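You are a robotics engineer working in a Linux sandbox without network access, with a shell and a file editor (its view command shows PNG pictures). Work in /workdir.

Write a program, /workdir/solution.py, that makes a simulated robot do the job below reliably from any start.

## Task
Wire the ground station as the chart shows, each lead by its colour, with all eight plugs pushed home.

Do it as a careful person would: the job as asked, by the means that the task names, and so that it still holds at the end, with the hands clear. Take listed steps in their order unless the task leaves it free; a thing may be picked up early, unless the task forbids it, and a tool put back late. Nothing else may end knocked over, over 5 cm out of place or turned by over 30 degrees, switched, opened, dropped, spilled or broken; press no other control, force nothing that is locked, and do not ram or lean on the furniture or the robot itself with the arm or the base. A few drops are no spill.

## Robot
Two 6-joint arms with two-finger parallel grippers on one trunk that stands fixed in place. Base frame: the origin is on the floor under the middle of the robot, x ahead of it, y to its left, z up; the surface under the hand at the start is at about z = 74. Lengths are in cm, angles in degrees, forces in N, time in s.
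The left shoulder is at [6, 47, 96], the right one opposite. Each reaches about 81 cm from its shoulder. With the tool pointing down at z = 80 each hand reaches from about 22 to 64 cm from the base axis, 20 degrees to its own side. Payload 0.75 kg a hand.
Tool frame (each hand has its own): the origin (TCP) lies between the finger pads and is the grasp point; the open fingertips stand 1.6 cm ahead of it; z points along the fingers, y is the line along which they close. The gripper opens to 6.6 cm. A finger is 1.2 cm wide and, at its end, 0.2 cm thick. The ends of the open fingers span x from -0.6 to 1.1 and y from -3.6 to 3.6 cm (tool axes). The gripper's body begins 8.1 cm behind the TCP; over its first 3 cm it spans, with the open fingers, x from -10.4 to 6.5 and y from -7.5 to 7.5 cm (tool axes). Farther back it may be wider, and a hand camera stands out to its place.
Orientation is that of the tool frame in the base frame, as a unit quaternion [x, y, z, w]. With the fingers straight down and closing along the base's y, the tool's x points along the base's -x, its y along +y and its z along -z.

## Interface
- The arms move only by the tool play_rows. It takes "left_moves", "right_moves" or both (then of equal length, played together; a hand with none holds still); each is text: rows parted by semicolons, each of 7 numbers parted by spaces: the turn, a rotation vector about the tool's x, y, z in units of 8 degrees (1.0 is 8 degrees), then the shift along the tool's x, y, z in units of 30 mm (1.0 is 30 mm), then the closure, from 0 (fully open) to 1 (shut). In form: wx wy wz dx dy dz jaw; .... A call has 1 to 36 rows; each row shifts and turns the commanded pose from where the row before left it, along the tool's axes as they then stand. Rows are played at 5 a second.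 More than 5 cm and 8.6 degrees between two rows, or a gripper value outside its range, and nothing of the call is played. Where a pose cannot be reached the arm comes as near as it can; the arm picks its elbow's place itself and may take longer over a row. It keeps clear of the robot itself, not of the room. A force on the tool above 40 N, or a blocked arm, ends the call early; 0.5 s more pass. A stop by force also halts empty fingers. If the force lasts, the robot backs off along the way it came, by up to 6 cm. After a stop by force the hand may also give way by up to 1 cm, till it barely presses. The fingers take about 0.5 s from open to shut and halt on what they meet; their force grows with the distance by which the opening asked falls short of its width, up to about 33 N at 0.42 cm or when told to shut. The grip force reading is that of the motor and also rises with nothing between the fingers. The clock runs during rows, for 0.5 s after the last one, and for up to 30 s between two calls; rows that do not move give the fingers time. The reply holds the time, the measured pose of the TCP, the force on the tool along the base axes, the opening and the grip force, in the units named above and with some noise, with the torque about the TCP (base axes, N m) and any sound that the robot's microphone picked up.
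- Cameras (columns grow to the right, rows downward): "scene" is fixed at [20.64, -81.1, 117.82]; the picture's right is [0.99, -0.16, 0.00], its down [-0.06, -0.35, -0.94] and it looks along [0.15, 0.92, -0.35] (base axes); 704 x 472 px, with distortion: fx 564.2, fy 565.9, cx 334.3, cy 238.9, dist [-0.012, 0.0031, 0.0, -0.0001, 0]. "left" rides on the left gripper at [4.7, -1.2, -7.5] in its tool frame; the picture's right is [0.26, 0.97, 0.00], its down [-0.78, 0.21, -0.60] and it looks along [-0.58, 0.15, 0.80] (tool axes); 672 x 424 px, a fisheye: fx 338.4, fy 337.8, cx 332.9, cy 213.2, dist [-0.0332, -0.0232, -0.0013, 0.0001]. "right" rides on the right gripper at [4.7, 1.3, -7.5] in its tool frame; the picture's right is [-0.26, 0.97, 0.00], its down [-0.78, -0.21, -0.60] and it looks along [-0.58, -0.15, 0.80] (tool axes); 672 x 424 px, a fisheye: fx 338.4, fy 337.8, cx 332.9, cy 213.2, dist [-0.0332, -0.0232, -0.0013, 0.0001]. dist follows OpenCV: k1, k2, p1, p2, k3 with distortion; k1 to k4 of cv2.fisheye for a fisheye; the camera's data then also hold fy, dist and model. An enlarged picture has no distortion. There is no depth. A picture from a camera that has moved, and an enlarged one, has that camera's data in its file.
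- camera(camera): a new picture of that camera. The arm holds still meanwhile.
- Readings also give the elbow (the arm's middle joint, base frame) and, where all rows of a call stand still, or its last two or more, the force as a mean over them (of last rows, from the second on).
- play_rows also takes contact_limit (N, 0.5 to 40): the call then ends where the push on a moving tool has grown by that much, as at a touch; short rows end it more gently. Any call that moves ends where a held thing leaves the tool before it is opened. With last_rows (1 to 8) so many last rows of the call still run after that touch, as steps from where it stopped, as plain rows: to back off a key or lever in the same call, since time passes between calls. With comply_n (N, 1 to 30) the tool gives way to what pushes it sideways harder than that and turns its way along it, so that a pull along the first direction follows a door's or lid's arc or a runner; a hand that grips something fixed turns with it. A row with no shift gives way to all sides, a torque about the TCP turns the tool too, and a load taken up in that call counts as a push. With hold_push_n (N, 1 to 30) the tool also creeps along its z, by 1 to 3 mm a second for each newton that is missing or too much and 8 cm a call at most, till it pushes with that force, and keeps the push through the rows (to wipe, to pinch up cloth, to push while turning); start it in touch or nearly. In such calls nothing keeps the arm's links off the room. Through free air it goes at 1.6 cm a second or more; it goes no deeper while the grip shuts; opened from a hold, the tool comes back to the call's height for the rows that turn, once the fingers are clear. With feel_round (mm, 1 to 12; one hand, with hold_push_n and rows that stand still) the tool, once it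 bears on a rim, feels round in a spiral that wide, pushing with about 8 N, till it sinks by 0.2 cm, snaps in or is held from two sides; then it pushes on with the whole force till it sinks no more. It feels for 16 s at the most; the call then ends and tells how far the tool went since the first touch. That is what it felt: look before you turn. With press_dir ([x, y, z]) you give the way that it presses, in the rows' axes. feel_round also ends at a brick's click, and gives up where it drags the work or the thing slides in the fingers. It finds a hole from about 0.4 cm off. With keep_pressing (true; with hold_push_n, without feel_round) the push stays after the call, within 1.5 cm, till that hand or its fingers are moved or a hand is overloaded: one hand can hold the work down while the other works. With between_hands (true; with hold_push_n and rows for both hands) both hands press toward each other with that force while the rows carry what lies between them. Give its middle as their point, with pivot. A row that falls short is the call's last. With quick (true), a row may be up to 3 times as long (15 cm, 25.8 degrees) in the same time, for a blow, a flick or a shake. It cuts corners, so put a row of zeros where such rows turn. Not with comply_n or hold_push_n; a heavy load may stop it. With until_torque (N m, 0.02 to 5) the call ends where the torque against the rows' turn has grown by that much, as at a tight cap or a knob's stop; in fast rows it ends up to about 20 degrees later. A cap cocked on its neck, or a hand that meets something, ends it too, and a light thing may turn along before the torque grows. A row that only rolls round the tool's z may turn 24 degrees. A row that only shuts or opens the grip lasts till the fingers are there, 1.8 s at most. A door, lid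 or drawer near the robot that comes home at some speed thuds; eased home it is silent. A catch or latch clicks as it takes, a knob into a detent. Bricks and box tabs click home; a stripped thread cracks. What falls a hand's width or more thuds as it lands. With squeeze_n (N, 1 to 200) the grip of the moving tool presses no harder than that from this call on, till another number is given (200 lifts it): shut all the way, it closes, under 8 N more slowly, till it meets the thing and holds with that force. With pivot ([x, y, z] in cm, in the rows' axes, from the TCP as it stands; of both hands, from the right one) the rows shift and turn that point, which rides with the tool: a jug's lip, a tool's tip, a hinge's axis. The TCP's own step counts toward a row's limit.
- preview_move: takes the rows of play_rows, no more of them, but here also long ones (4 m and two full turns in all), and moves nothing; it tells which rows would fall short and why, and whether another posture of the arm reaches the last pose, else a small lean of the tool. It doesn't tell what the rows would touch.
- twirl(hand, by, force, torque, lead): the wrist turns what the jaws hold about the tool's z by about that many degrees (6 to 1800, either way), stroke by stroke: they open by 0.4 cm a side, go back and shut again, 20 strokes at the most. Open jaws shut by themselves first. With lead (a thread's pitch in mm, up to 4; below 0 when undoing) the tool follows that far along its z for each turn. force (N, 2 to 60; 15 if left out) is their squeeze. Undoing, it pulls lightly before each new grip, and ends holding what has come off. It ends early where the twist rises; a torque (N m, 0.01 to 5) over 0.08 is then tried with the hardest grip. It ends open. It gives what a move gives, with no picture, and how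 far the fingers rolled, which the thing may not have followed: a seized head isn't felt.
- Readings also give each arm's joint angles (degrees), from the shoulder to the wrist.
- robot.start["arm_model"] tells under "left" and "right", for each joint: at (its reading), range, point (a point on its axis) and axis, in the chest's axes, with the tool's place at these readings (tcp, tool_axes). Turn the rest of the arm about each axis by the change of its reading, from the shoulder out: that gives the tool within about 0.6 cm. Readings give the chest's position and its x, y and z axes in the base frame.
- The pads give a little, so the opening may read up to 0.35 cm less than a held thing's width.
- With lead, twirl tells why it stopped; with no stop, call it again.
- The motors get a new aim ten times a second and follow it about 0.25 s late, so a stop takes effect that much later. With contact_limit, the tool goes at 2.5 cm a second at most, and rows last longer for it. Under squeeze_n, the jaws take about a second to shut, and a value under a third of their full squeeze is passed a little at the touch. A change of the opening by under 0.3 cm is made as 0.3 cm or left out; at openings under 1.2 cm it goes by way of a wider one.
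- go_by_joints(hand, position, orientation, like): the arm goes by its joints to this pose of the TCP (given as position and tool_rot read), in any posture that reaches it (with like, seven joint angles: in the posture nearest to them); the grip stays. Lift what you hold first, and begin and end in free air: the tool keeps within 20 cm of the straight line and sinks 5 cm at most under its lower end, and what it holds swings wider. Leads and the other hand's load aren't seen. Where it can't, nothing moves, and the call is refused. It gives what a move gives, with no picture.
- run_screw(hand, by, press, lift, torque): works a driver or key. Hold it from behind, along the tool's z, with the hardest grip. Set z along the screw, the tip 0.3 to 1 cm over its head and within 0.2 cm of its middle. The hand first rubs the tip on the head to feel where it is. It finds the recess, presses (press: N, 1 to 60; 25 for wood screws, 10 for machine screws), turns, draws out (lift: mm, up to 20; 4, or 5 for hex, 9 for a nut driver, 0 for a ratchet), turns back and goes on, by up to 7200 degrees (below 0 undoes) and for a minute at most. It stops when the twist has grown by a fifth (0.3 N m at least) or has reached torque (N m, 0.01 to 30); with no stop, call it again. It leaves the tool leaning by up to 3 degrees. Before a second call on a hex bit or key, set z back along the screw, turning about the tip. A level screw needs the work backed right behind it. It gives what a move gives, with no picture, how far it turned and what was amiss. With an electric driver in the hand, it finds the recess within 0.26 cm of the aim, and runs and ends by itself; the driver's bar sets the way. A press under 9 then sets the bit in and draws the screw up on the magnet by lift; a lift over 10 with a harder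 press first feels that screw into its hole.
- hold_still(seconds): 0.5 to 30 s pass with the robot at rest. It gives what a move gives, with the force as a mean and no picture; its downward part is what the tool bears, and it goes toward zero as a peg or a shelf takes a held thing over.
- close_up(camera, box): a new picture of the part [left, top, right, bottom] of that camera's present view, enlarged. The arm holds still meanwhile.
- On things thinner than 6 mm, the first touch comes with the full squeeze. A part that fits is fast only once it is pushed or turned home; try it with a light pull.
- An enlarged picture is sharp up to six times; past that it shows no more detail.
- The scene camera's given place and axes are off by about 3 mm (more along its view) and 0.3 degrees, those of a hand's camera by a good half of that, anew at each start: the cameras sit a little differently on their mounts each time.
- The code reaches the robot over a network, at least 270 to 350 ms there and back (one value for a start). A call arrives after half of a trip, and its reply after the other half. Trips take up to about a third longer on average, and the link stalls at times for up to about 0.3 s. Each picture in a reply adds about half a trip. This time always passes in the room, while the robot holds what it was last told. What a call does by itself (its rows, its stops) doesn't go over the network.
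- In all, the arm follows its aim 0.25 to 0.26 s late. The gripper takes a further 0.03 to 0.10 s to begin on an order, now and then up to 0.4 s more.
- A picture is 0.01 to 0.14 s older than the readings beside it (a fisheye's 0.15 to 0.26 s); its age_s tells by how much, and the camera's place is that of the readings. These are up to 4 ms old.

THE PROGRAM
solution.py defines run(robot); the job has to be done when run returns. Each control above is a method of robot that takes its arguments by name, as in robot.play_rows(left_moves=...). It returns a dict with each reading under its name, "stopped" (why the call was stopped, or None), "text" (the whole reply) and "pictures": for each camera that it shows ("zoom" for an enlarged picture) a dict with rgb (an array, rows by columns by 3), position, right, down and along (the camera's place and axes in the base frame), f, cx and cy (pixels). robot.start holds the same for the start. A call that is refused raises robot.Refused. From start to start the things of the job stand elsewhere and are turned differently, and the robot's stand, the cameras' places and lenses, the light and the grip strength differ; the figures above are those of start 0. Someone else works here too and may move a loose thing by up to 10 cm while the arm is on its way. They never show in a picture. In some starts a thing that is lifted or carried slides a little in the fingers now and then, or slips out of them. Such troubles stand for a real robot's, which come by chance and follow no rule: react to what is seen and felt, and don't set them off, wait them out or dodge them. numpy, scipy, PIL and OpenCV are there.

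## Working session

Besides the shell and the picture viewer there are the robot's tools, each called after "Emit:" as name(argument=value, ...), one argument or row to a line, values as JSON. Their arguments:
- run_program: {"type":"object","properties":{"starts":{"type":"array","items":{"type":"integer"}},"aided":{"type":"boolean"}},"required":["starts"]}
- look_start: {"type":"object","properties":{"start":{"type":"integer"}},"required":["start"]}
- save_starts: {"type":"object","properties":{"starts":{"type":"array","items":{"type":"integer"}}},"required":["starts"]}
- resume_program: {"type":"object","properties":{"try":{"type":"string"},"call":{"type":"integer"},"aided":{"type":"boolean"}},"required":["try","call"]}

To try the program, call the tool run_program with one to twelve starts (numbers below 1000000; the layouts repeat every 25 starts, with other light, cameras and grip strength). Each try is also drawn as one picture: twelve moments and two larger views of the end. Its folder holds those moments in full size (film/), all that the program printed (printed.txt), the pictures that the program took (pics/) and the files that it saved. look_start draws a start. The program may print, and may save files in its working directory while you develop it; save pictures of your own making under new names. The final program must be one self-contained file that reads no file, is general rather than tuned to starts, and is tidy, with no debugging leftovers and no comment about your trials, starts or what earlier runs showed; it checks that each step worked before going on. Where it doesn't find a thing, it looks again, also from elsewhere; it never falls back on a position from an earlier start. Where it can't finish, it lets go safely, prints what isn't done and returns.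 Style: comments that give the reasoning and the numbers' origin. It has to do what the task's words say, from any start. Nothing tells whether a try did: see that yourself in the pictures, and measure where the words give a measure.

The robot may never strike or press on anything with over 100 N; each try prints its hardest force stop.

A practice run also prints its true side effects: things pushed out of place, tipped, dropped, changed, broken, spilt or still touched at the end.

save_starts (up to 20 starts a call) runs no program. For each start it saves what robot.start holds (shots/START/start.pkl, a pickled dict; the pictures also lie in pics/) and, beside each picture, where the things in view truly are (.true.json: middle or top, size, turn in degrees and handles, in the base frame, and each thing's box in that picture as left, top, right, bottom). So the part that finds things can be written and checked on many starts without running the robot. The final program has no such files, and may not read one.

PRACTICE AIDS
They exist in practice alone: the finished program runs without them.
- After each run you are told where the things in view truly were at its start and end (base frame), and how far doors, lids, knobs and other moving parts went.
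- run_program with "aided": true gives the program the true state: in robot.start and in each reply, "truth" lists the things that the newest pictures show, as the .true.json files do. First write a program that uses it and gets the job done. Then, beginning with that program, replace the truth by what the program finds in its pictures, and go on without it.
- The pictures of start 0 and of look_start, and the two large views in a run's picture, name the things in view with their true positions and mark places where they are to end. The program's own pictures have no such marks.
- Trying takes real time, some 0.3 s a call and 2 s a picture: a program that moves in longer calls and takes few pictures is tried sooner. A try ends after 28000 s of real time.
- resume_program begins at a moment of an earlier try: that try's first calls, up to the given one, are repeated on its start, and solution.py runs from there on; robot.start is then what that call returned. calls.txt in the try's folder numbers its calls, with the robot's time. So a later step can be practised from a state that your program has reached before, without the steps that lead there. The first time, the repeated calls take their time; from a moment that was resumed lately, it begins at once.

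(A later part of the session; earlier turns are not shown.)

```bash
cd /workdir; sed -n 1,460p dev/part2.py
```

```text
# ---------------------------------------------------------------- grips, room and cords
# Costs are on one scale: 1 is a small drawback, RELAY is the trouble of laying a plug elsewhere first, BURIAL that of
# getting one out from under a seated cord, and CRAMPED that of a grip for which the fingers have to push things aside.
RELAY, BURIAL, CRAMPED = 12, 20, 30

# A grip: by how much the fingers lean toward the pin, where along the body the TCP is, its cost, and whether the hand
# is turned about. A plug can be pushed home only if the fingers lean forward, which keeps the gripper off the boxes,
# and if the tips stay behind the body's front. The other grips just move a plug that lies awkwardly.
Grip = namedtuple("Grip", "tilt along cost turn", defaults=(0,))
PLUGGING_GRIPS = [Grip(25, -0.3, 0), Grip(15, -0.6, 0.5), Grip(35, -0.35, 1)]
GRIPS = PLUGGING_GRIPS + [Grip(0, 0.3, 2), Grip(-25, 0.6, 4), Grip(0, -0.3, 5, 180)]

# What the hands keep out of, as pairs of corners: the board, the aerials and chart behind, and the boxes.
STATION_BOXES = [([BOARD_X[0], BOARD_Y[0], -9], [BOARD_X[1], BOARD_Y[1], BOARD_Z]),
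                 ([4, BOARD_Y[0], 0], [30, BOARD_Y[1], 11]),
                 *(([0, box.right, 0], [BOX_DEPTH, box.left, box.top]) for box in BOXES)]

# How far apart each lead's sockets are. The lead with the widest span has the least slack.
SPAN = {colour: abs(SOCKETS[a] - SOCKETS[b]) for colour, (a, b) in WIRING.items()}
TAUT = frozenset(WIRING[max(SPAN, key=SPAN.get)])

# A plug in plain view matches its stencil by 0.75 to 1; a knot of cord or a patch of shade by 0.6 at most.
SURE, POSSIBLE = 0.68, 0.45

Plug = namedtuple("Plug", "colour pose score")
Seat = namedtuple("Seat", "pose arm grip")
# A step takes a plug from the table, or from the socket source, either into a socket or to a spot on the table.
Step = namedtuple("Step", "cost plug arm grip socket spot source hoist", defaults=(None, None, None, False))


def backed(tool, distance):
    return tool @ frame(shift=[0, 0, -distance])


def pointing(tilt):
    """The tool's axes with the fingers down and leaning forward by tilt."""
    return turned("y", 180 - tilt)


@cache
def hand_on_plug(grip):
    """The tool's pose in the frame of a lying plug, with the fingertips on the table beside its body."""
    axes = turned("z", grip.turn) @ pointing(grip.tilt)
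    return frame(axes, [grip.along, 0, -BODY_WIDE - (FINGER[:2] @ axes.T)[:, 2].min()])


def lean_of(plug):
    """The pitch and roll with which a hand should follow a loose plug. A slight lean is within the fit's noise, and
    the pads square up a slight roll; with more than this the gripper would come too near the table."""
    _, pitch, roll = Rotation.from_matrix(plug[:3, :3]).as_euler("ZYX", degrees=True)
    lean = np.array([pitch, (roll + 45) % 90 - 45])
    return np.clip(lean, [-10, -20], 20) * (np.abs(lean) > [8, 15])


def in_socket(socket, gap=0.0, roll=0.0):
    """A plug's pose on a socket's axis, with this gap between its body and the face."""
    return frame(turned("x", roll), socket_centre(socket) - [BODY_LONG + gap, 0, 0])


def plug_box(socket):
    """The room that a seated plug takes up, with its boot and the stiff first bit of cord."""
    return socket_centre(socket) - [4.5, 0.8, 0.8], socket_centre(socket) + 0.8


@cache
def gripper_sweep(grip):
    """Points of the gripper, 3 cm open, on its way down to a plug, in the plug's frame. The extent of its body is
    that of the robot's description."""
    finger = np.vstack([np.linspace(a, b, 8) for a, b in combinations(FINGER, 2)]) + [0, 1.5, 0]
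    body = grid(np.linspace(-10.4, 6.5, 10), np.linspace(-7.5, 7.5, 9), [-8.1])
    gripper = np.vstack([finger, finger * [1, -1, 1], body])
    return np.vstack([place(backed(hand_on_plug(grip), back), gripper) for back in (0, 2, 4)])


def clearance(points, boxes):
    """How far these points stay from the boxes, up to 1 cm; below 0 by as much as they reach into one."""
    low, high = np.array(boxes).transpose(1, 0, 2)[:, :, None]
    points = points[((points > low.min(0) - 1) & (points < high.max(0) + 1)).all(1)]
    beyond = np.maximum(low - points, points - high)
    return (np.linalg.norm(np.maximum(beyond, 0), axis=-1) + np.minimum(beyond.max(-1), 0)).min(initial=1.0)


def hits_station(pose, grip):
    """Whether this grip on a lying plug would be more than a brush with the station, which the soft arm allows."""
    return clearance(place(pose, gripper_sweep(grip)), STATION_BOXES) < -0.6


def cord_between(a, b):
    """Where a cord will run, seen from above, in steps of 1 cm. It is stiff enough to leave both plugs straight
    backward, so it is taken as the Bezier curve that does so and has its length."""
    t = np.linspace(0, 1, 41)[:, None]
    for bulge in range(30, 0, -2):
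        p, q = place(a, [[-BODY_LONG - BOOT - back, 0, 0] for back in (0, bulge)])[:, :2]
        r, s = place(b, [[-BODY_LONG - BOOT - back, 0, 0] for back in (bulge, 0)])[:, :2]
        points = (1 - t) ** 3 * p + 3 * (1 - t) ** 2 * t * q + 3 * (1 - t) * t ** 2 * r + t ** 3 * s
        run = np.cumsum(np.linalg.norm(np.diff(points, axis=0, prepend=points[:1]), axis=1))
        if run[-1] < CORD_LENGTH:
            break
    return np.stack([np.interp(np.arange(CORD_LENGTH), run, part) for part in points.T], 1)


def cover(pose, plug, end):
    """From 0 to 1, how surely a plug's half of its cord comes between fingers that take another plug at this pose.
    The open fingers need 1.8 cm to each side; the farther along the cord, the less well its course is known."""
    run = np.arange(CORD_LENGTH / 2, dtype=int)
    cord = cord_between(plug, shifted(plug, -30) if end is None else end)[run]
    local = place(inverse(pose), np.column_stack([cord, 0 * run]))[:, :2]
    distance = np.linalg.norm(local - np.clip(local, [-3, 0], [1, 0]), axis=1)
    return (ramp(distance, 3.2 + 0.12 * run, 1.8 + 0.04 * run) * np.interp(run, [10, 18], [1, 0.6])).max()


def hindrance(pose, socket, end):
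    """From 0 to 1, how much a plug in this socket, with its cord running to the pose end, bars a lying plug."""
    room = clearance(place(pose, gripper_sweep(PLUGGING_GRIPS[0])), [plug_box(socket)])
    return max(cover(pose, in_socket(socket), end), ramp(room, 1.0, 0.3))


def under_taut_cord(pose):
    """What is added to that where the taut lead is in at both ends. Its cord then runs low, some 11 cm before the
    face, and has no slack to give when it is caught; it also sweeps over the table on its way there."""
    low, high = sorted(SOCKETS[socket] for socket in TAUT)
    return (low - 5 < pose[1, 3] < high + 5) * (0.15 + 0.25 * ramp(pose[0, 3], -9, -13))


def in_sight(view, camera, places):
    """At which of these places a plug would be wholly in view, and ten pixels wide or more."""
    local = place(inverse(camera), places[:, None] + grid([-2.5, 0, 2], [-1.5, 1.5], [0]))
    return view.shows(local).all(1) & (np.linalg.norm(local[:, 0], axis=1) < min(44, 2 * camera[2, 3]))


def posture_cost(arm, *tools):
    """A stretched arm aims and pushes badly, a straight wrist whirls, and the last joint ends at 175 degrees."""
    postures = [arm.posture(tool) for tool in tools]
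    spare, room, bend, *_ = np.min(postures, 0)
    if spare < 0 or room < 0 or max(abs(posture.roll) for posture in postures) > 165:
        return np.inf
    return 12 * ramp(spare, 4, 0) ** 2 + 4 * ramp(room, 2, 0) + 4 * ramp(bend, 16, 6) + (40 if bend < 5 else 0)


def roll_for(arm, socket, tool_on_plug):
    """The pins are round, so a hand may reach farther by rolling a plug toward its own shoulder.
    Gives the cost of the best roll, and that roll."""
    def cost(roll):
        return abs(roll) / 6 + posture_cost(arm, *(in_socket(socket, gap, roll) @ tool_on_plug for gap in (0, 4)))
    return min((cost(roll), roll) for roll in -arm.sign * np.arange(0, 26, 2.5))


@cache
def socket_cost(arm, grip, socket):
    return roll_for(arm, socket, hand_on_plug(grip))[0]


def cheapest(steps):
    return min(filter(None, steps), key=lambda step: step.cost, default=None)


# ---------------------------------------------------------------- what to do next
class Bench:
    """What is known of the leads, and which step is the best one from there."""

    def __init__(self, arms):
        self.arms, self.loose, self.seated = arms, [], {}
        self.failures, self.relays, self.hoists = Counter(), Counter(), Counter()
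        # How much of each cell is not bare table. What hasn't been seen counts as if a cord lay every 5 cm.
        self.clutter = np.full(np.round((TableMap.HIGH - TableMap.LOW) / TableMap.CELL).astype(int), 0.08, np.float32)

    def free_sockets(self, colour):
        return [socket for socket in WIRING[colour] if socket not in self.seated]

    def other_end(self, plug):
        loose = [other.pose for other in self.loose if other.colour == plug.colour and other is not plug]
        seated = [self.seated[socket].pose for socket in WIRING[plug.colour] if socket in self.seated]
        return next(iter(loose + seated), None)

    def mistrust(self, aim, arm, grip):
        """After a failure another grip is tried first, and after some more the other arm."""
        return 3 * self.failures[aim, arm, grip] + 2 * sum(self.failures[aim, arm, other] for other in GRIPS)

    def grip_cost(self, arm, pose, grip):
        """The cost of taking or leaving a lying plug so; infinite where it can't be done."""
        tool = pose @ hand_on_plug(grip)
        cost = grip.cost + posture_cost(arm, tool, backed(tool, 7))
        if cost == np.inf:
            return cost
        room = clearance(place(pose, gripper_sweep(grip)), STATION_BOXES + [plug_box(socket) for socket in self.seated])
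        if room < 0 and hits_station(pose, grip):
            return np.inf
        return cost + 6 * ramp(room, 0.8, 0.1) + CRAMPED * (room < 0.1)

    def blocker(self, pose, grip):
        """The socket, if any, whose plug leaves the fingers no room to take a lying plug so."""
        sweep = place(pose, gripper_sweep(grip))
        return next((socket for socket in self.seated if clearance(sweep, [plug_box(socket)]) < 0.05), None)

    def within_reach(self):
        return [plug for plug in self.loose
                if any(self.grip_cost(arm, plug.pose, grip) < np.inf for grip, arm in product(GRIPS, self.arms))]

    def direct_steps(self, plug):
        """For each socket that it can go straight into, the best way to take a plug there."""
        steps = []
        for arm, grip in product(self.arms, PLUGGING_GRIPS):
            sockets = [socket for socket in self.free_sockets(plug.colour) if socket_cost(arm, grip, socket) < np.inf]
            if sockets and (taking := self.grip_cost(arm, plug.pose, grip)) < np.inf:
                for socket in sockets:
                    cost = taking + socket_cost(arm, grip, socket) + self.mistrust(socket, arm, grip)
                    steps.append(Step(cost, plug, arm, grip, socket))
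        return {step.socket: step for step in sorted(steps, key=lambda step: -step.cost)}

    def best_order(self, plugs):
        """Seated cords arch over the table, and a plug under one can't be taken out, so all orders of seating these
        plugs are weighed. Gives the best one's cost, its first plug, the direct step for that if there is one, and
        how much each plug is barred before and after that step."""
        direct = [self.direct_steps(plug) for plug in plugs]

        def loose_end(colour, left):
            return min((k for k in left if plugs[k].colour == colour), default=None)

        @cache
        def barred_by(k, socket, end, both_in):
            far_end = in_socket(MATE[socket]) if both_in else None if end is None else plugs[end].pose
            return hindrance(plugs[k].pose, socket, far_end)

        def barred(k, filled, left):
            return (TAUT <= filled) * under_taut_cord(plugs[k].pose) + sum(
                barred_by(k, socket, loose_end(COLOUR_OF[socket], left), MATE[socket] in filled) for socket in filled)

        @cache
        def step_cost(k, socket, end):
            cost = min(direct[k][socket].cost if socket in direct[k] else np.inf, RELAY)
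            if end is not None:
                # Ends that change sides put a loop into the cord, and from two thirds of its length on it drags.
                aside = plugs[k].pose[1, 3] - plugs[end].pose[1, 3]
                cost += 3 * (aside * (SOCKETS[socket] - SOCKETS[MATE[socket]]) < 0)
                cost += 0.5 * max(0, apart(in_socket(socket), plugs[end].pose) - 26)
            return cost

        @cache
        def rest(filled, left):
            # A lead with one end in lies less surely than one with both.
            half_done = 0.3 * sum(MATE[socket] not in filled for socket in filled)
            return min(((half_done + BURIAL * barred(k, filled, left) + rest(filled | {socket}, left - {k})[0]
                         + step_cost(k, socket, loose_end(plugs[k].colour, left - {k})), k, socket)
                        for k in left for socket in WIRING[plugs[k].colour] if socket not in filled),
                       default=(0, None, None))

        filled, left = frozenset(self.seated), frozenset(range(len(plugs)))
        cost, first, socket = rest(filled, left)
        before = [barred(k, filled, left) for k in range(len(plugs))]
        after = [0 if k == first else barred(k, filled | {socket}, left - {first}) for k in range(len(plugs))]
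        return cost, first, direct[first].get(socket), before, after

    def crowding(self, x, y):
        """The cost of a place for what lies within 2.5 cm round it; a single cord there costs about 3."""
        row, column = (([x, y] - TableMap.LOW) / TableMap.CELL).astype(int)
        return 40 * self.clutter[row - 25:row + 25, column - 22:column + 23].mean()

    def spots(self, plug, arm, grip, within):
        """The places at which this arm could leave the plug, as (cost, pose), best first. It is left pointing at the
        station, unless the grip leans backward and can only turn it half the way."""
        others, end = [other for other in self.loose if other is not plug], self.other_end(plug)
        spots = []
        for x, y, yaw in grid(np.arange(-21, -6, 2), np.arange(-30, 30, 1.5), [0] if grip.tilt >= 0 else [-80, 80]):
            spot = lying(x, y, yaw)
            cost = self.crowding(x, y) + posture_cost(arm, spot @ hand_on_plug(grip)) + 0.05 * apart(spot, plug.pose)
            cost += RELAY * ramp(min((apart(spot, other.pose) for other in others), default=np.inf), 6, 2)
            # The farther from the sockets, the less sure is where the cords will come to lie.
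            cost += 0.3 * max(0, -11 - x)
            # A cord that is laid across another is dragged along when that one is spread out to its sockets.
            # One that is laid across its own other end drags that along at once.
            crossed = [other for other in others if (plug.pose[1, 3] - other.pose[1, 3]) * (y - other.pose[1, 3]) < 0]
            cost += sum(RELAY if other.colour == plug.colour else SPAN[other.colour] / 4 for other in crossed)
            # The cord has to reach, with its bends.
            span = 0 if end is None else apart(spot, end)
            if cost < np.inf and 4 < apart(spot, plug.pose) < within and span < CORD_LENGTH - 7:
                spots.append((cost + 0.5 * max(0, span - 24), spot))
        return sorted(spots, key=lambda spot: spot[0])

    def best_relay(self, plug, arm, grip, cost=0.0, within=np.inf):
        """The step that leaves a plug where the rest of the job goes best; its cost includes that of the rest."""
        others, end = [other for other in self.loose if other is not plug and other.score > SURE], self.other_end(plug)

        def step_to(spot_cost, spot):
            spot_cost += self.grip_cost(arm, spot, grip) + 6 * sum(cover(other.pose, spot, end) for other in others)
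            if spot_cost >= 2 * CRAMPED:
                return None
            rest = self.best_order(others + [plug._replace(pose=spot)])[0]
            return Step(cost + spot_cost + rest, plug, arm, grip, spot=spot)

        # First places a plug's length apart are weighed, then all round the best of them.
        spots, coarse = self.spots(plug, arm, grip, within), []
        for spot_cost, spot in spots:
            if len(coarse) < 30 and all(apart(spot, other) > 3.5 for _, other in coarse):
                coarse.append((spot_cost, spot))
        best = cheapest(starmap(step_to, coarse))
        return best and cheapest(step_to(spot_cost, spot) for spot_cost, spot in spots if apart(spot, best.spot) < 3.5)

    def relay(self, plug, cost=0.0):
        """The best way, with either arm, to lay a loose plug elsewhere."""
        steps = []
        for arm in self.arms:
            taking, grip = min((self.grip_cost(arm, plug.pose, grip) + self.mistrust(plug.colour, arm, grip), grip)
                               for grip in GRIPS)
            if taking < np.inf:
                steps.append(self.best_relay(plug, arm, grip, cost + taking))
        return cheapest(steps)

    def vacate(self, socket):
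        """The step that pulls a seated plug and lays it on the table."""
        seat = self.seated.pop(socket)
        step = self.best_relay(Plug(COLOUR_OF[socket], seat.pose, 1), seat.arm, seat.grip)
        self.seated[socket] = seat
        return step and step._replace(source=socket)

    def fetch_lost(self):
        """A plug that isn't within reach on the table lies or hangs elsewhere. Its own cord is the handle to it."""
        for colour, sockets in WIRING.items():
            loose = [plug for plug in self.within_reach() if plug.colour == colour]
            seated = self.seated.keys() & sockets
            if len(loose) + len(seated) == 1 and self.hoists[colour] < 4:
                self.hoists[colour] += 1
                if step := self.relay(*loose) if loose else self.vacate(*seated):
                    return step._replace(hoist=True)
        return None

    def choose(self):
        """The first step of the best order, or one that first takes a plug out of harm's way, if that pays."""
        plugs = self.within_reach()
        if not plugs:
            return None
        plugs = [plug for plug in plugs if plug.score > SURE] or [max(plugs, key=lambda plug: plug.score)]
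        total, first, direct, before, after = self.best_order(plugs)
        threatened = [k for k in range(len(plugs)) if after[k] > before[k] + 0.25]
        note("order", round(total, 1), plugs[first].colour, round(plugs[first].pose[1, 3]), direct and (direct.socket, round(direct.cost, 1)), np.round(before, 1), np.round(after, 1))
        if direct and direct.cost < RELAY and not threatened:
            return direct
        # Each carry may hook cords into each other, so it has to pay, and a second one of the same lead more so.
        relay = cheapest(self.relay(plugs[k], BURIAL * before[k] + 2 + 4 * self.relays[plugs[k].colour])
                         for k in (first, *threatened))
        note("relay", relay and round(relay.cost, 1))
        return relay if not direct or relay and relay.cost < total + max(0, direct.cost - RELAY) else direct


# ---------------------------------------------------------------- the job
class Job:
    """Carries the steps out, with one arm at a time while the other waits aside."""
    # The 1.4 cm body reads 1.3 between the yielding pads; less is a miss, more is a cord or the body's diagonal.
    NARROW, WIDE = 1.1, 1.5
    # A seated plug's gap to the face is seen to about 0.06 cm; one that hasn't snapped in stands off by 0.35 or more.
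    HOME_GAP = 0.2
    # A pin whose tip is this far behind the face has got past the socket's rim.
    ENTERED = 0.25
    # Where a loose plug may be looked for.
    PLACES = grid(np.arange(-26, -1, 2), np.arange(-40, 41, 2), [BODY_WIDE])

    def __init__(self, robot):
        self.robot = robot
        station = self.find_station()
        self.arms = [Arm(robot, side, station) for side in ("right", "left")]
        self.bench = Bench(self.arms)
        # The arm at work, its step, and the pose of the plug in its hand (in the tool's frame).
        self.arm, self.step, self.held = None, None, None
        # The force that is read while the arm runs freely, and how many steps in a row have failed.
        self.friction, self.misses = np.zeros(3), 0
        # Poses at which a plug is likely, and those at which one was seen but none could be taken.
        self.hints, self.duds = [], []
        # Sockets whose plug has yet to be looked at, one whose plug has to make way, and cords met over each colour.
        self.unchecked, self.in_the_way, self.snags = [], None, Counter()
        # Poses from which a hand overlooks the table and the station, each with the places that it shows.
        poses = [frame(pointing(0), at) for at in grid([-24, -19, -14, -10], np.arange(-30, 31, 6), [24])]
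        self.lookouts = [(arm, pose, in_sight(arm.lens, pose @ arm.mount, self.PLACES))
                         for arm, pose in product(self.arms, poses)
                         if arm.posture(pose).spare > 0 and arm.posture(pose).bend > 10]

    def park(self, arm):
        """High up on its own side, a hand is clear of the leads and of the other arm."""
        arm.move(arm.base @ frame(pointing(0), [30, 36 * arm.sign, TABLE_Z + 26]), step=2.8)

    def use(self, arm):
        if arm is not self.arm:
            self.park(next(other for other in self.arms if other is not arm))
            self.arm = arm

    # ------------------------------------------------------------ finding the station
    def station_pictures(self):
        yield self.robot.start["pictures"]["scene"]
        for camera in ("scene", "right", "left"):
            yield self.robot.camera(camera=camera)["pictures"][camera]

    def find_station(self):
        """The station's pose in the base frame, from the first picture that matches it over a good part."""
        for picture in self.station_pictures():
            view, camera = View(picture), pose_of_camera(picture)
            prior = inverse(camera) @ search_station(view, camera)
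            if view.fisheye is None:
                # Here the doubt is the search's grid; for a hand's camera it is the hand's own pose.
                fit = fit_station(view, prior, spread(1.5, 1.5, 0.5, 0.3, 0.3, 3), np.zeros(3))
            else:
                fit = fit_station(view, prior, spread(1, 1, 1, 4, 4, 4), inverse(prior)[:3, 3])
            station, (count, share) = camera @ fit.pose, matched(fit)
            note("station", station[:3, 3], round(heading(station), 1), matched(fit, "ring"), matched(fit, "board", "box"))
            if count >= 60 and share > 0.5:
                return frame(turned("z", heading(station)), [*station[:2, 3], TABLE_Z])
        raise Failed("the station is not to be seen")

    def orient(self, blockers=()):
        """Take a whole picture and put the arm's readings right by the station in it. That takes a third of a
        ring and as much of the board; with less in view the arm goes on by what it has learnt so far."""
        arm, blockers = self.arm, list(blockers)
        for socket, seat in self.bench.seated.items():
            blockers += plug_cloud(COLOUR_OF[socket], seat.pose)
        view = arm.look(blockers)
        doubt = arm.doubt
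        # A poor match may mean that the arm is farther off than was thought.
        for more_doubt, share in ((0, 0.75), (arm.FAULTS / 8, 0.6)):
            arm.doubt = doubt + more_doubt
            fit = fit_station(view, inverse(arm.camera), arm.pose_doubt, arm.pose[:3, 3])
            rings, board = matched(fit, "ring"), matched(fit, "board")
            note("orient", share, np.round([*rings, *board], 2), fit.step, round(surprise(fit.step, arm.pose_doubt), 1), "sd", np.sqrt(np.diag(fit.doubt)))
            if min(rings[0], board[0]) >= 12 and rings[1] > share and surprise(fit.step, arm.pose_doubt) < 25:
                arm.learn(fit)
                return view
        note("orient BAD")
        arm.doubt = doubt
        return view

    def take_bearings(self):
        """An arm is first put right from high up, where its camera sees most of the sockets."""
        arm, sockets = self.arm, np.array([socket_centre(socket) for socket in SOCKETS])
        poses = [pose for owner, pose, _ in self.lookouts if owner is arm]
        poses.sort(key=lambda pose: -arm.lens.shows(place(inverse(pose @ arm.mount), sockets), 0.1).sum())
        for pose in poses[:5]:
            if not arm.oriented:
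                arm.move(pose, step=2.8, opening=OPEN)
                self.orient()

    def find_socket(self, view, socket, plug):
        """Put the arm's readings right by what shows of a socket, past a plug at this pose, in an enlarged view.
        Tells whether the socket was made out."""
        arm, edges = self.arm, socket_outline(socket, True)
        view.blockers += plug_cloud(COLOUR_OF[socket], inverse(arm.camera) @ plug)
        fit = fit_outline(view, inverse(arm.camera), lambda _: edges, arm.pose_doubt, (0.3, 0.2, 0.12, 0.06, 0.06),
                          arm.pose[:3, 3], margin=0.006)
        SHOW(view, fit)
        count, share = matched(fit)
        found = count >= 8 and share > 0.6 and surprise(fit.step, arm.pose_doubt) < 40
        note("mouth", "ok" if found else "BAD", list(fit.shares.values()), fit.step)
        if found:
            arm.learn(fit)
        return found

    # ------------------------------------------------------------ finding plugs
    def spot_plugs(self):
        """Bring the list of loose plugs up to date with what the hand sees of the table."""
        view, bench = self.orient(), self.bench
        table = TableMap(view, self.arm.camera)
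        bench.clutter[table.seen] = 1 - likeness(table.rgb, "green")[table.seen]
        plugs = []
```

```bash
cd /workdir; sed -n 461,914p dev/part2.py
```

```text
        for colour in filter(bench.free_sockets, WIRING):
            known = [plug for plug in bench.loose if plug.colour == colour]
            found = []
            for score, pose in table.plugs(colour):
                # A find gains by being where a plug was seen before, and loses by each try that came to nothing.
                score += 0.2 * any(plug.score > SURE and apart(plug.pose, pose) < 1.5 for plug in known)
                found.append(Plug(colour, pose, score - 0.15 * sum(apart(dud, pose) < 1.5 for dud in self.duds)))
            # One that this view doesn't show is still where it was, unless a better one has turned up.
            unseen = [plug._replace(score=min(plug.score, SURE + 0.01)) for plug in known
                      if not in_sight(view, self.arm.camera, plug.pose[None, :3, 3])[0]]
            kept = []
            for plug in sorted(found + unseen, key=lambda plug: -plug.score):
                if plug.score > POSSIBLE and all(apart(plug.pose, other.pose) > 2 for other in kept):
                    kept.append(plug)
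            plugs += kept[:len(bench.free_sockets(colour))]
        bench.loose = sorted(plugs, key=lambda plug: plug.pose[1, 3])
        note("loose", " ".join(f"{p.colour}({p.pose[0, 3]:.0f},{p.pose[1, 3]:.0f},{heading(p.pose):.0f}:{p.score:.2f})" for p in bench.loose))

    def search(self):
        """Look over the table till no plug is missing, each time from where most is to be gained. Plugs are
        likeliest in a strip along the station and near the hints, and unlikely where a view has been."""
        x, y, _ = self.PLACES.T
        chance = 0.1 + np.exp(-0.5 * ((x + 8) / 5) ** 2) * (np.abs(y) < 31)
        for hint in self.hints:
            chance += 15 * np.exp(-0.5 * (np.linalg.norm(self.PLACES - hint[:3, 3], axis=1) / 3) ** 2)
        lookouts = list(self.lookouts)
        for views in range(16):
            found = sum(plug.score > SURE for plug in self.bench.loose)
            if found + len(self.bench.seated) == len(SOCKETS):
                self.hints = []
                break
            # Six views cover the table. What is hidden then may come to light as the other plugs are moved.
            if found and views >= 6:
                break
            gains = [chance[seen].sum() * (1.3 if arm is self.arm else 1) for arm, _, seen in lookouts]
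            arm, pose, seen = lookouts.pop(np.argmax(gains))
            chance[seen] *= 0.1
            self.use(arm)
            arm.move(pose, step=2.8, opening=OPEN)
            self.spot_plugs()

    def forget(self, colour):
        """A lead that is handled moves at both ends, so these have to be looked for anew."""
        self.hints += [plug.pose for plug in self.bench.loose if plug.colour == colour]
        self.bench.loose = [plug for plug in self.bench.loose if plug.colour != colour]

    def cord_across(self, view, colour, pose):
        """The socket whose cord, in this enlarged view, runs over a lying plug or hangs between the fingers."""
        seated, to_camera = self.bench.seated, inverse(self.arm.camera)
        zone = place(pose, grid(np.arange(-2.3, 1.4, 0.1), np.arange(-2, 2, 0.1), [BODY_WIDE]))
        zone = place(to_camera, zone[zone[:, 0] < -1.2])  # any nearer, the station's own colours would count
        zone = zone[view.shows(zone)]
        if not len(zone):
            return None
        rgb, parts = view.sample(view.pixels(zone)), plug_cloud(colour, to_camera @ pose)
        # The pin and the blurred outline pass for black or white, so they count on neither side.
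        on_plug = np.any([covered(zone, part, -0.012) for part in parts[:2]], 0)
        off_plug = ~np.any([covered(zone, part, 0.012) for part in parts], 0)
        for socket in sorted(seated, key=lambda socket: abs(SOCKETS[socket] - pose[1, 3])):
            # The sheen on a black plug is as colourless as a white cord, but darker.
            cord = COLOUR_OF[socket]
            area = 0.01 * (likeness(rgb, cord) > 0.5) * (cord != "white" or rgb[:, 1] > 150)
            # In square cm, of which a cm of cord takes up 0.4. Over 14 cm from the face all cords lie flat.
            over, beside = area[on_plug].sum() * (cord != colour), area[off_plug].sum() * (pose[0, 3] > -14)
            end = in_socket(MATE[socket]) if MATE[socket] in seated else None
            if over > 0.2 or beside > 0.7 and hindrance(pose, socket, end) > 0.2:
                note("SNAG", socket, over, beside)
                return socket
        return None

    # ------------------------------------------------------------ taking and leaving plugs
    def holding(self):
        return self.held is not None and self.NARROW < self.arm.opening < self.WIDE

    def hand(self):
        """The tool's pose in the plug's frame for this step's grip, with the plug midway between the pads."""
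        return hand_on_plug(self.step.grip) @ frame(shift=[0, -self.arm.middle, 0])

    def aim_at(self, colour, pose, opening):
        """Bring the open fingers over a plug that is within a few mm of this pose. Gives the enlarged view
        from there and the plug's pose as it shows in that."""
        arm = self.arm
        arm.move(backed(pose @ self.hand(), 3), step=0.7, opening=opening)
        view = arm.look(close_on=np.vstack(plug_cloud(colour, pose)[:3]))
        prior, reaches = inverse(arm.camera) @ pose, (0.5, 0.3, 0.2, 0.1, 0.06)
        fit, share = fit_plug(view, colour, prior, spread(0.4, 0.4, 0.15, 5, 3, 4), reaches=reaches)
        if share < 0.6 and not self.step.source:
            # The stiff cord may hold a loose plug's tail up, or twist it onto an edge.
            starts = [[0, 0, 0.2, roll, pitch, 0] for roll, pitch in ((-25, 0), (25, 0), (45, 0), (0, 15), (0, -15))]
            propped, its_share = fit_plug(view, colour, prior, spread(0.5, 0.4, 0.2, 30, 12, 5), starts, reaches)
            if its_share > max(0.5, share + 0.1) and any(lean_of(arm.camera @ propped.pose)):
                fit, share = propped, its_share
        return view, arm.camera @ fit.pose if share > 0.35 else pose

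    def grasp(self, pose, seen):
        """Close the fingers on a plug, with the roll and pitch of pose and the place and heading of seen."""
        arm, hand = self.arm, self.hand()
        tool = frame(turned("z", heading(seen) - heading(pose)) @ pose[:3, :3], seen[:3, 3]) @ hand
        # Aimed a little low, the soft arm rests the fingertips lightly on the table.
        arm.move(backed(tool, 1), shifted(tool, z=-0.15), step=0.5, free=False)
        held, self.friction = inverse(arm.pose) @ seen, arm.force
        note("down", np.round(arm.force, 1), np.round((inverse(tool) @ arm.pose)[:3, 3], 2))
        if apart(arm.pose, tool) > 1.2:
            raise Failed("the hand does not get to the plug")
        arm.set_opening(0)
        note("width", arm.opening)
        # The pads leave the plug only its place in their plane, and its pitch.
        pitch = turn_between(inverse(hand), held)[1]
        self.held = frame(hand[:3, :3].T @ turned("y", pitch), [held[0, 3], arm.middle, held[2, 3]])

    def approach(self, plug):
        """Look again from just above a plug, as it may have been moved. Gives its pose, and whether its heading
        is in doubt: one that is propped on cords looks turned another way from each side."""
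        bench, grip = self.bench, self.step.grip
        self.arm.move(backed(plug.pose @ hand_on_plug(grip), 7), step=2.5, opening=4.0)
        self.spot_plugs()
        near = [other.pose for other in bench.loose if other.colour == plug.colour and apart(other.pose, plug.pose) < 2]
        askew = bool(near) and abs(heading(inverse(near[0]) @ plug.pose)) > 25
        if not near or askew and self.misses < 2:
            self.hints.append(plug.pose)
            if self.misses >= 2:
                self.duds.append(plug.pose)
            raise Failed("the plug is not where it was seen")
        pose = lying(*near[0][:2, 3], heading(plug.pose)) if askew else near[0]
        if bench.blocker(pose, grip) or hits_station(pose, grip):
            raise Failed("the fingers have no room")
        return pose, askew

    def pick(self, plug):
        arm, bench, grip = self.arm, self.bench, self.step.grip
        pose, askew = self.approach(plug)
        view, seen = self.aim_at(plug.colour, pose, 5.0 if askew else 3.0)
        # A seated cord in the way is twice dodged by drawing the plug aside; then that lead has to make way.
        snag = self.cord_across(view, plug.colour, seen)
        self.snags[plug.colour] += bool(snag)
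        if snag and (self.snags[plug.colour] == 3 or snag in TAUT and TAUT <= bench.seated.keys()):
            self.in_the_way = snag
            raise Failed("a cord stays over the plug")
        # The hand leans with a plug that doesn't lie flat; rolled, it stays higher by what its lower finger sinks.
        pitch, roll = lean_of(seen)
        leaning = pose @ frame(turned("YX", [pitch, roll]))
        note("lean", round(pitch), round(roll), bench.grip_cost(arm, leaning, grip))
        if bench.grip_cost(arm, leaning, grip) < CRAMPED:
            self.grasp(leaning, shifted(seen, z=1.5 * abs(np.radians(roll))))
        else:
            self.grasp(pose, seen)
        if arm.opening < self.NARROW:
            self.duds.append(pose)
            raise Failed("the fingers missed the plug")
        self.forget(plug.colour)
        if askew or not self.holding() or snag and self.snags[plug.colour] < 5:
            # A cord that is caught between the fingers springs back once they have drawn the plug aside and opened.
            relay = bench.best_relay(plug._replace(pose=pose), arm, grip, within=7)
            note("DRAG", relay and relay.spot[:2, 3])
            arm.move(shifted(arm.pose, z=1.5), step=0.6)
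            self.lay_down(relay.spot if relay else shifted(pose, x=-4), 1.5)
            raise Failed("the plug had to be drawn clear first")
        # Up to above the seated plugs, and back from them.
        arm.move(shifted(arm.pose, z=1.5), shifted(arm.pose, x=min(0, -9 - plug.pose[0, 3]), z=6.5), step=1.2)

    def unplug(self, plug, socket):
        arm = self.arm
        arm.move(backed(plug.pose @ hand_on_plug(self.step.grip), 6), step=2.0, opening=4.0)
        self.orient()
        self.grasp(plug.pose, self.aim_at(plug.colour, plug.pose, 3.0)[1])
        del self.bench.seated[socket]
        self.forget(plug.colour)
        if arm.opening < self.NARROW:
            raise Failed("the socket is empty")
        self.pull_out(socket)
        arm.move(shifted(arm.pose, x=-2, z=2.5), step=1.2)
        # This pop was meant.
        del arm.sounds["pop"]

    def hoist(self, spot):
        """Lift the held plug by its cord's length, which draws the other one to a clear place under the hand, some
        12 cm beside the spot. The hand points forward, so that the arm reaches that high and the cord hangs from
        the boot without a kink."""
        def cost(top):
            x, y, _ = top[:3, 3]
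            return posture_cost(self.arm, top) + self.bench.crowding(x - 4, y) + 0.3 * abs(abs(y - spot[1, 3]) - 12)

        top = min((frame(pointing(60), at) for at in grid([-8, -12, -16], np.arange(-30, 31, 2), [CORD_LENGTH + 3])),
                  key=cost)
        note("HOIST", top[:3, 3])
        self.arm.move(top, step=1.2)
        self.hints.append(lying(*top[:2, 3], 0))
        # Lowered backward, the hanging plug comes to lie with its pin toward the station.
        self.arm.move(shifted(top, x=-10, z=-16), step=1.2)

    def lay_down(self, spot, height=6.5):
        tool = spot @ inverse(self.held)
        # A plug that sits high between the pads leaves the fingertips to meet the table first.
        tool = shifted(tool, z=max(0, -place(tool, FINGER[:2])[:, 2].min()))
        self.arm.move(shifted(tool, z=height), step=min(1.5, height / 2))
        self.arm.move(shifted(tool, z=1), shifted(tool, z=0.05), step=0.5, free=False)
        self.hints.append(spot)
        self.let_go()
        self.withdraw()

    def let_go(self):
        """Open no wider than the next socket's plug allows. A plug left in a socket is seated only once checked."""
        arm = self.arm
        if socket := self.socket_entered():
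            self.bench.seated[socket] = Seat(in_socket(socket, 0, self.turn_at(socket)[0]), arm, self.step.grip)
            self.unchecked.append(socket)
        self.held = None
        arm.set_opening(np.clip(arm.opening + 1, 2.4, OPEN))
        arm.move(backed(arm.pose, 3.5), step=1.0)

    def withdraw(self):
        self.arm.move(shifted(backed(self.arm.pose, 3), x=-1, z=3), step=1.5)

    # ------------------------------------------------------------ plugging in
    def tip(self, socket):
        """The held plug's tip, from the middle of the socket's mouth."""
        return place(self.arm.pose @ self.held, [BODY_LONG + PINS[COLOUR_OF[socket]].length, 0, 0]) - socket_centre(socket)

    def turn_at(self, socket, roll=0.0):
        """By how much the held plug is turned from standing square in the socket."""
        return turn_between(in_socket(socket, 0, roll), self.arm.pose @ self.held)

    def tool_at(self, socket, tip, roll, trim=(0, 0, 0)):
        """The tool's pose that puts the held plug's tip there; trim turns the plug about its tip."""
        pin = PINS[COLOUR_OF[socket]].length
        plug = nudged(in_socket(socket, pin, roll), [0, 0, 0, *trim], np.array([BODY_LONG + pin, 0, 0]))
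        return shifted(plug, *tip) @ inverse(self.held)

    def socket_entered(self):
        """The socket in which the held plug's pin is, if any."""
        if self.held is not None and self.arm.opening > self.NARROW:
            for socket in WIRING[self.step.plug.colour]:
                if self.tip(socket)[0] > self.ENTERED and np.linalg.norm(self.tip(socket)[1:]) < 1:
                    return socket
        return None

    def roll_at(self, socket):
        """The roll with which the plug, as it now sits in the hand, can be pushed home."""
        cost, roll = roll_for(self.arm, socket, inverse(self.held))
        leading_edge = place(in_socket(socket, 0, roll) @ inverse(self.held), np.linspace(FINGER[1], FINGER[2], 20))
        if cost == np.inf or clearance(leading_edge, STATION_BOXES) < 0.05:
            raise Failed("the plug sits badly in the fingers")
        return roll

    def sight(self, socket):
        """From one enlarged picture, the plug's pose in the hand and the hand's place before the socket; the
        camera's own faults drop out between the two. Tells whether the socket was made out."""
        arm, colour = self.arm, COLOUR_OF[socket]
        if not self.holding():
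            raise Failed("the plug has left the fingers")
        plug, ring = plug_cloud(colour, arm.pose @ self.held)[:3], disc(0, RING) + socket_centre(socket)
        view, prior = arm.look(close_on=np.vstack([*plug, ring])), inverse(arm.mount) @ self.held
        # It may have slid or swivelled between the pads: mostly by a little, else by a lot.
        starts = grid([0, -0.4, 0.4], [0], [0, -0.3, 0.3], [0], [0], [0])
        fit, share = fit_plug(view, colour, prior, spread(0.4, 0.2, 0.4, 1, 6, 1.5), starts)
        if share < 0.45:
            starts = grid([0, -0.7, 0.7], [0], [0, -0.5, 0.5], [0], [0, -15, 15], [0])
            wider, its_share = fit_plug(view, colour, prior, spread(0.7, 0.2, 0.5, 1, 15, 1.5), starts)
            if its_share > share + 0.08:
                fit, share = wider, its_share
        if share > 0.3:
            self.held = arm.mount @ fit.pose
            arm.middle = self.held[1, 3]
        return self.find_socket(view, socket, arm.pose @ self.held)

    def enter(self, socket):
        """Creep up to the mouth; tells whether the tip came to it within the 1.3 mm that its chamfer takes up."""
        for _ in range(8):
            tip = self.tip(socket)
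            note("creep", tip, np.round(self.arm.force, 1))
            if tip[0] > -0.12:
                return np.linalg.norm(tip[1:]) < 0.13
            self.arm.creep(np.array([0.2, *np.clip(-0.8 * tip[1:], -0.12, 0.12), 0, 0, 0]))
        return False

    def strain(self, socket, roll, way):
        """Push (way 1) or pull (-1) the held plug along the socket's axis, keeping it square, with ever more force
        up to the 30 N that a push fit may need. Yields the force and the tip's place after each step."""
        arm, trim, extra = self.arm, np.zeros(3), np.zeros(3)
        for force in range(2, 31, 2):
            # The force is read with the friction of the running joints on top; at 40 N the robot would stop.
            wanted, before = self.friction * [way, way, 1] - [way * force, 0, 0], self.tip(socket)
            if np.linalg.norm(wanted) > 38:
                return
            # Once the pin is inside, the socket knows best where it belongs.
            inside = before[0] > 0.3
            aim = before if inside else [max(before[0], 0.1), 0, 0]
            arm.press(self.tool_at(socket, aim, roll, trim), extra + [way * force, 0, 0], way)
            tip, turn = self.tip(socket), self.turn_at(socket, roll)
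            # Half of what is amiss in the plug's turn, and in the force while it stands, is made up for next time.
            trim = np.clip(trim - 0.5 * turn, -1.5, 1.5)
            if tip[0] > 0.3 and abs(tip[0] - before[0]) < 0.06:
                extra = np.clip(extra + 0.5 * (arm.force - wanted), -10, 10)
            note("push" if way > 0 else "pull", force, tip, np.round(arm.force, 1), np.round(turn, 1), np.round(extra, 1))
            yield force, tip

    def push(self, socket, roll):
        """Tells whether the plug snapped home, or at least went all the way."""
        arm, snaps, self.friction = self.arm, self.arm.sounds["snap"], self.arm.force
        with suppress(Failed):
            for force, tip in self.strain(socket, roll, 1):
                # A pin that has found its hole slides in under a few N.
                on_rim, slipped_off = force >= 6 and tip[0] < 0.2, np.abs(tip[1:]).max() > 0.4
                if arm.sounds["snap"] > snaps or on_rim or slipped_off:
                    break
        # Take the load off, or the arm would spring forward as the fingers open.
        arm.press(arm.pose, np.zeros(3))
        return arm.sounds["snap"] > snaps or self.tip(socket)[0] > PINS[COLOUR_OF[socket]].length - 0.15

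    def pull_out(self, socket):
        pulls = self.strain(socket, self.turn_at(socket)[0], -1)
        while self.tip(socket)[0] > self.ENTERED:
            if next(pulls, None) is None:
                self.arm.press(self.arm.pose, np.zeros(3), -1)
                raise Failed("the plug sticks in the socket")
        self.arm.move(shifted(self.arm.pose, x=-2.5), step=0.5)

    def insert(self, socket):
        arm, roll = self.arm, self.roll_at(socket)
        # Down from above the seated cords, then straight on; from 2 cm away the plug doesn't hide the hole.
        arm.move(*(self.tool_at(socket, tip, roll) for tip in ([-5, 0, 3], [-3.5, 0, 0], [-2, 0, 0])), step=1.5)
        self.orient(plug_cloud(COLOUR_OF[socket], arm.pose @ self.held))
        sighted = self.sight(socket)
        for _ in range(5):
            # Each try comes from behind, so that all joints already run the way they will have to.
            roll = self.roll_at(socket)
            arm.move(*(self.tool_at(socket, [x, 0, 0], roll) for x in (-2.3, -0.8)), step=0.4)
            sighted |= self.sight(socket)
            if not sighted:
                arm.doubt, arm.oriented = arm.doubt + arm.FAULTS / 4, False
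                raise Failed("the socket is not where it should be")
            # A pin that is more than a degree or two out of square jams.
            if np.abs(self.turn_at(socket, roll)[1:]).max() > 1.5 or not self.enter(socket):
                note("AGAIN", self.turn_at(socket, roll))
                continue
            if self.push(socket, roll):
                self.let_go()
                return
            note("RETRY")
            self.pull_out(socket)
        raise Failed("the plug does not go in")

    def check(self, socket):
        """Look at a seated plug from close by, in doubt twice. If it isn't home, gives the step that puts it right."""
        colour, seat, shifts = COLOUR_OF[socket], self.bench.seated[socket], []
        self.use(seat.arm)
        # One that has come loose stands off the face and droops.
        starts = [[-gap, 0, -0.03 * droop, 0, -droop, 0]
                  for gap, droop in ((0, 0), (0.35, 0), (0.7, 5), (0.7, 12), (1.1, 12), (1.1, 25))]
        for back in (6, 4):
            seat.arm.move(backed(seat.pose @ hand_on_plug(seat.grip), back), step=2.0, opening=4.0)
            self.orient()
            view = seat.arm.look(close_on=np.vstack(plug_cloud(colour, seat.pose)[:2]))
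            self.find_socket(view, socket, seat.pose)
            prior = inverse(seat.arm.camera) @ seat.pose
            fit, share = fit_plug(view, colour, prior, spread(0.6, 0.1, 0.2, 5, 8, 3), starts)
            note("gap", socket, round(-fit.step[0], 2), round(share, 2))
            if share > 0.3:
                shifts.append(fit.step[:3])
                if -np.mean(shifts, 0)[0] < self.HOME_GAP:
                    return None
        pose = shifted(seat.pose, *shifts[-1]) if shifts else seat.pose
        return Step(0, Plug(colour, pose, 1), seat.arm, seat.grip, socket, source=socket)

    # ------------------------------------------------------------ the loop
    def next_step(self):
        """What to do now; None when all is done, or nothing more can be."""
        bench = self.bench
        if len(bench.seated) == len(SOCKETS) or sum(arm.sounds.pop("pop", 0) for arm in self.arms):
            # Work on one plug may have loosened others. The nearest is taken off the list first.
            self.unchecked = sorted(bench.seated, key=lambda socket: -abs(SOCKETS[socket] - self.arm.pose[1, 3]))
        while self.unchecked:
            step = self.check(self.unchecked[-1])
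            if step:
                return step
            self.unchecked.pop()
        self.search()
        blocking, self.in_the_way = self.in_the_way, None
        step = blocking and bench.vacate(blocking) or bench.fetch_lost() or bench.choose()
        blocking = step and not step.source and bench.blocker(step.plug.pose, step.grip)
        return blocking and bench.vacate(blocking) or step

    def carry_out(self, step):
        note("=====", step.plug.colour, step.source or step.plug.pose[:2, 3], step.arm.side, step.grip.tilt, step.socket or step.spot[:2, 3])
        self.use(step.arm)
        self.take_bearings()
        if step.source:
            self.unplug(step.plug, step.source)
        else:
            self.pick(step.plug)
        if step.hoist:
            self.hoist(step.spot)
        if step.socket:
            self.insert(step.socket)
        else:
            self.bench.relays[step.plug.colour] += 1
            self.lay_down(step.spot)

    def put_back(self):
        """Lay the held plug where it came from, so that its cord lies as it did; elsewhere if that keeps failing."""
        arm, step, relay = self.arm, self.step, None
        arm.move(shifted(arm.pose, x=min(0, -8 - arm.pose[0, 3])), step=0.8)
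        if step.source or self.misses > 1:
            relay = self.bench.best_relay(step.plug._replace(pose=arm.pose @ self.held), arm, step.grip)
        x, y, _ = step.plug.pose[:3, 3]
        self.lay_down(relay.spot if relay else lying(-9 if step.source else x, y, heading(step.plug.pose)))

    def recover(self):
        """Leave whatever is in the hand on the table, or at worst where it is, and get the hand clear."""
        arm = self.arm
        for attempt in range(4):
            with suppress(Failed):
                if self.holding() and attempt < 2 and not self.socket_entered():
                    self.put_back()
                elif self.held is not None or arm.pose[2, 3] < 7:
                    self.hints.append(shifted(arm.pose, z=BODY_WIDE - arm.pose[2, 3]))
                    self.let_go()
                    self.withdraw()
                return

    def run(self):
        """Do the job and give the sockets that are left undone. Eight steps do it where nothing is in the way."""
        for _ in range(50):
            try:
                self.step = None
                self.step = self.next_step()
                if self.step is None:
                    break
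                self.carry_out(self.step)
                self.misses = 0
            except Failed as reason:
                note("FAILED", reason)
                self.misses += 1
                if step := self.step:
                    self.bench.failures[step.socket or step.plug.colour, step.arm, step.grip] += 1
                if self.arm:
                    self.recover()
            if self.arm:
                self.arm.unwind()
        for arm in self.arms:
            with suppress(Failed):
                self.park(arm)
        note("END", len(self.bench.seated))
        return [socket for socket in SOCKETS if socket not in self.bench.seated or socket in self.unchecked]


def run(robot):
    try:
        undone = Job(robot).run()
    except Failed as reason:
        print(f"Nothing was wired: {reason}.")
        return
    for socket in undone:
        print(f"Not done: the {COLOUR_OF[socket]} plug is not home in {socket}.")
```

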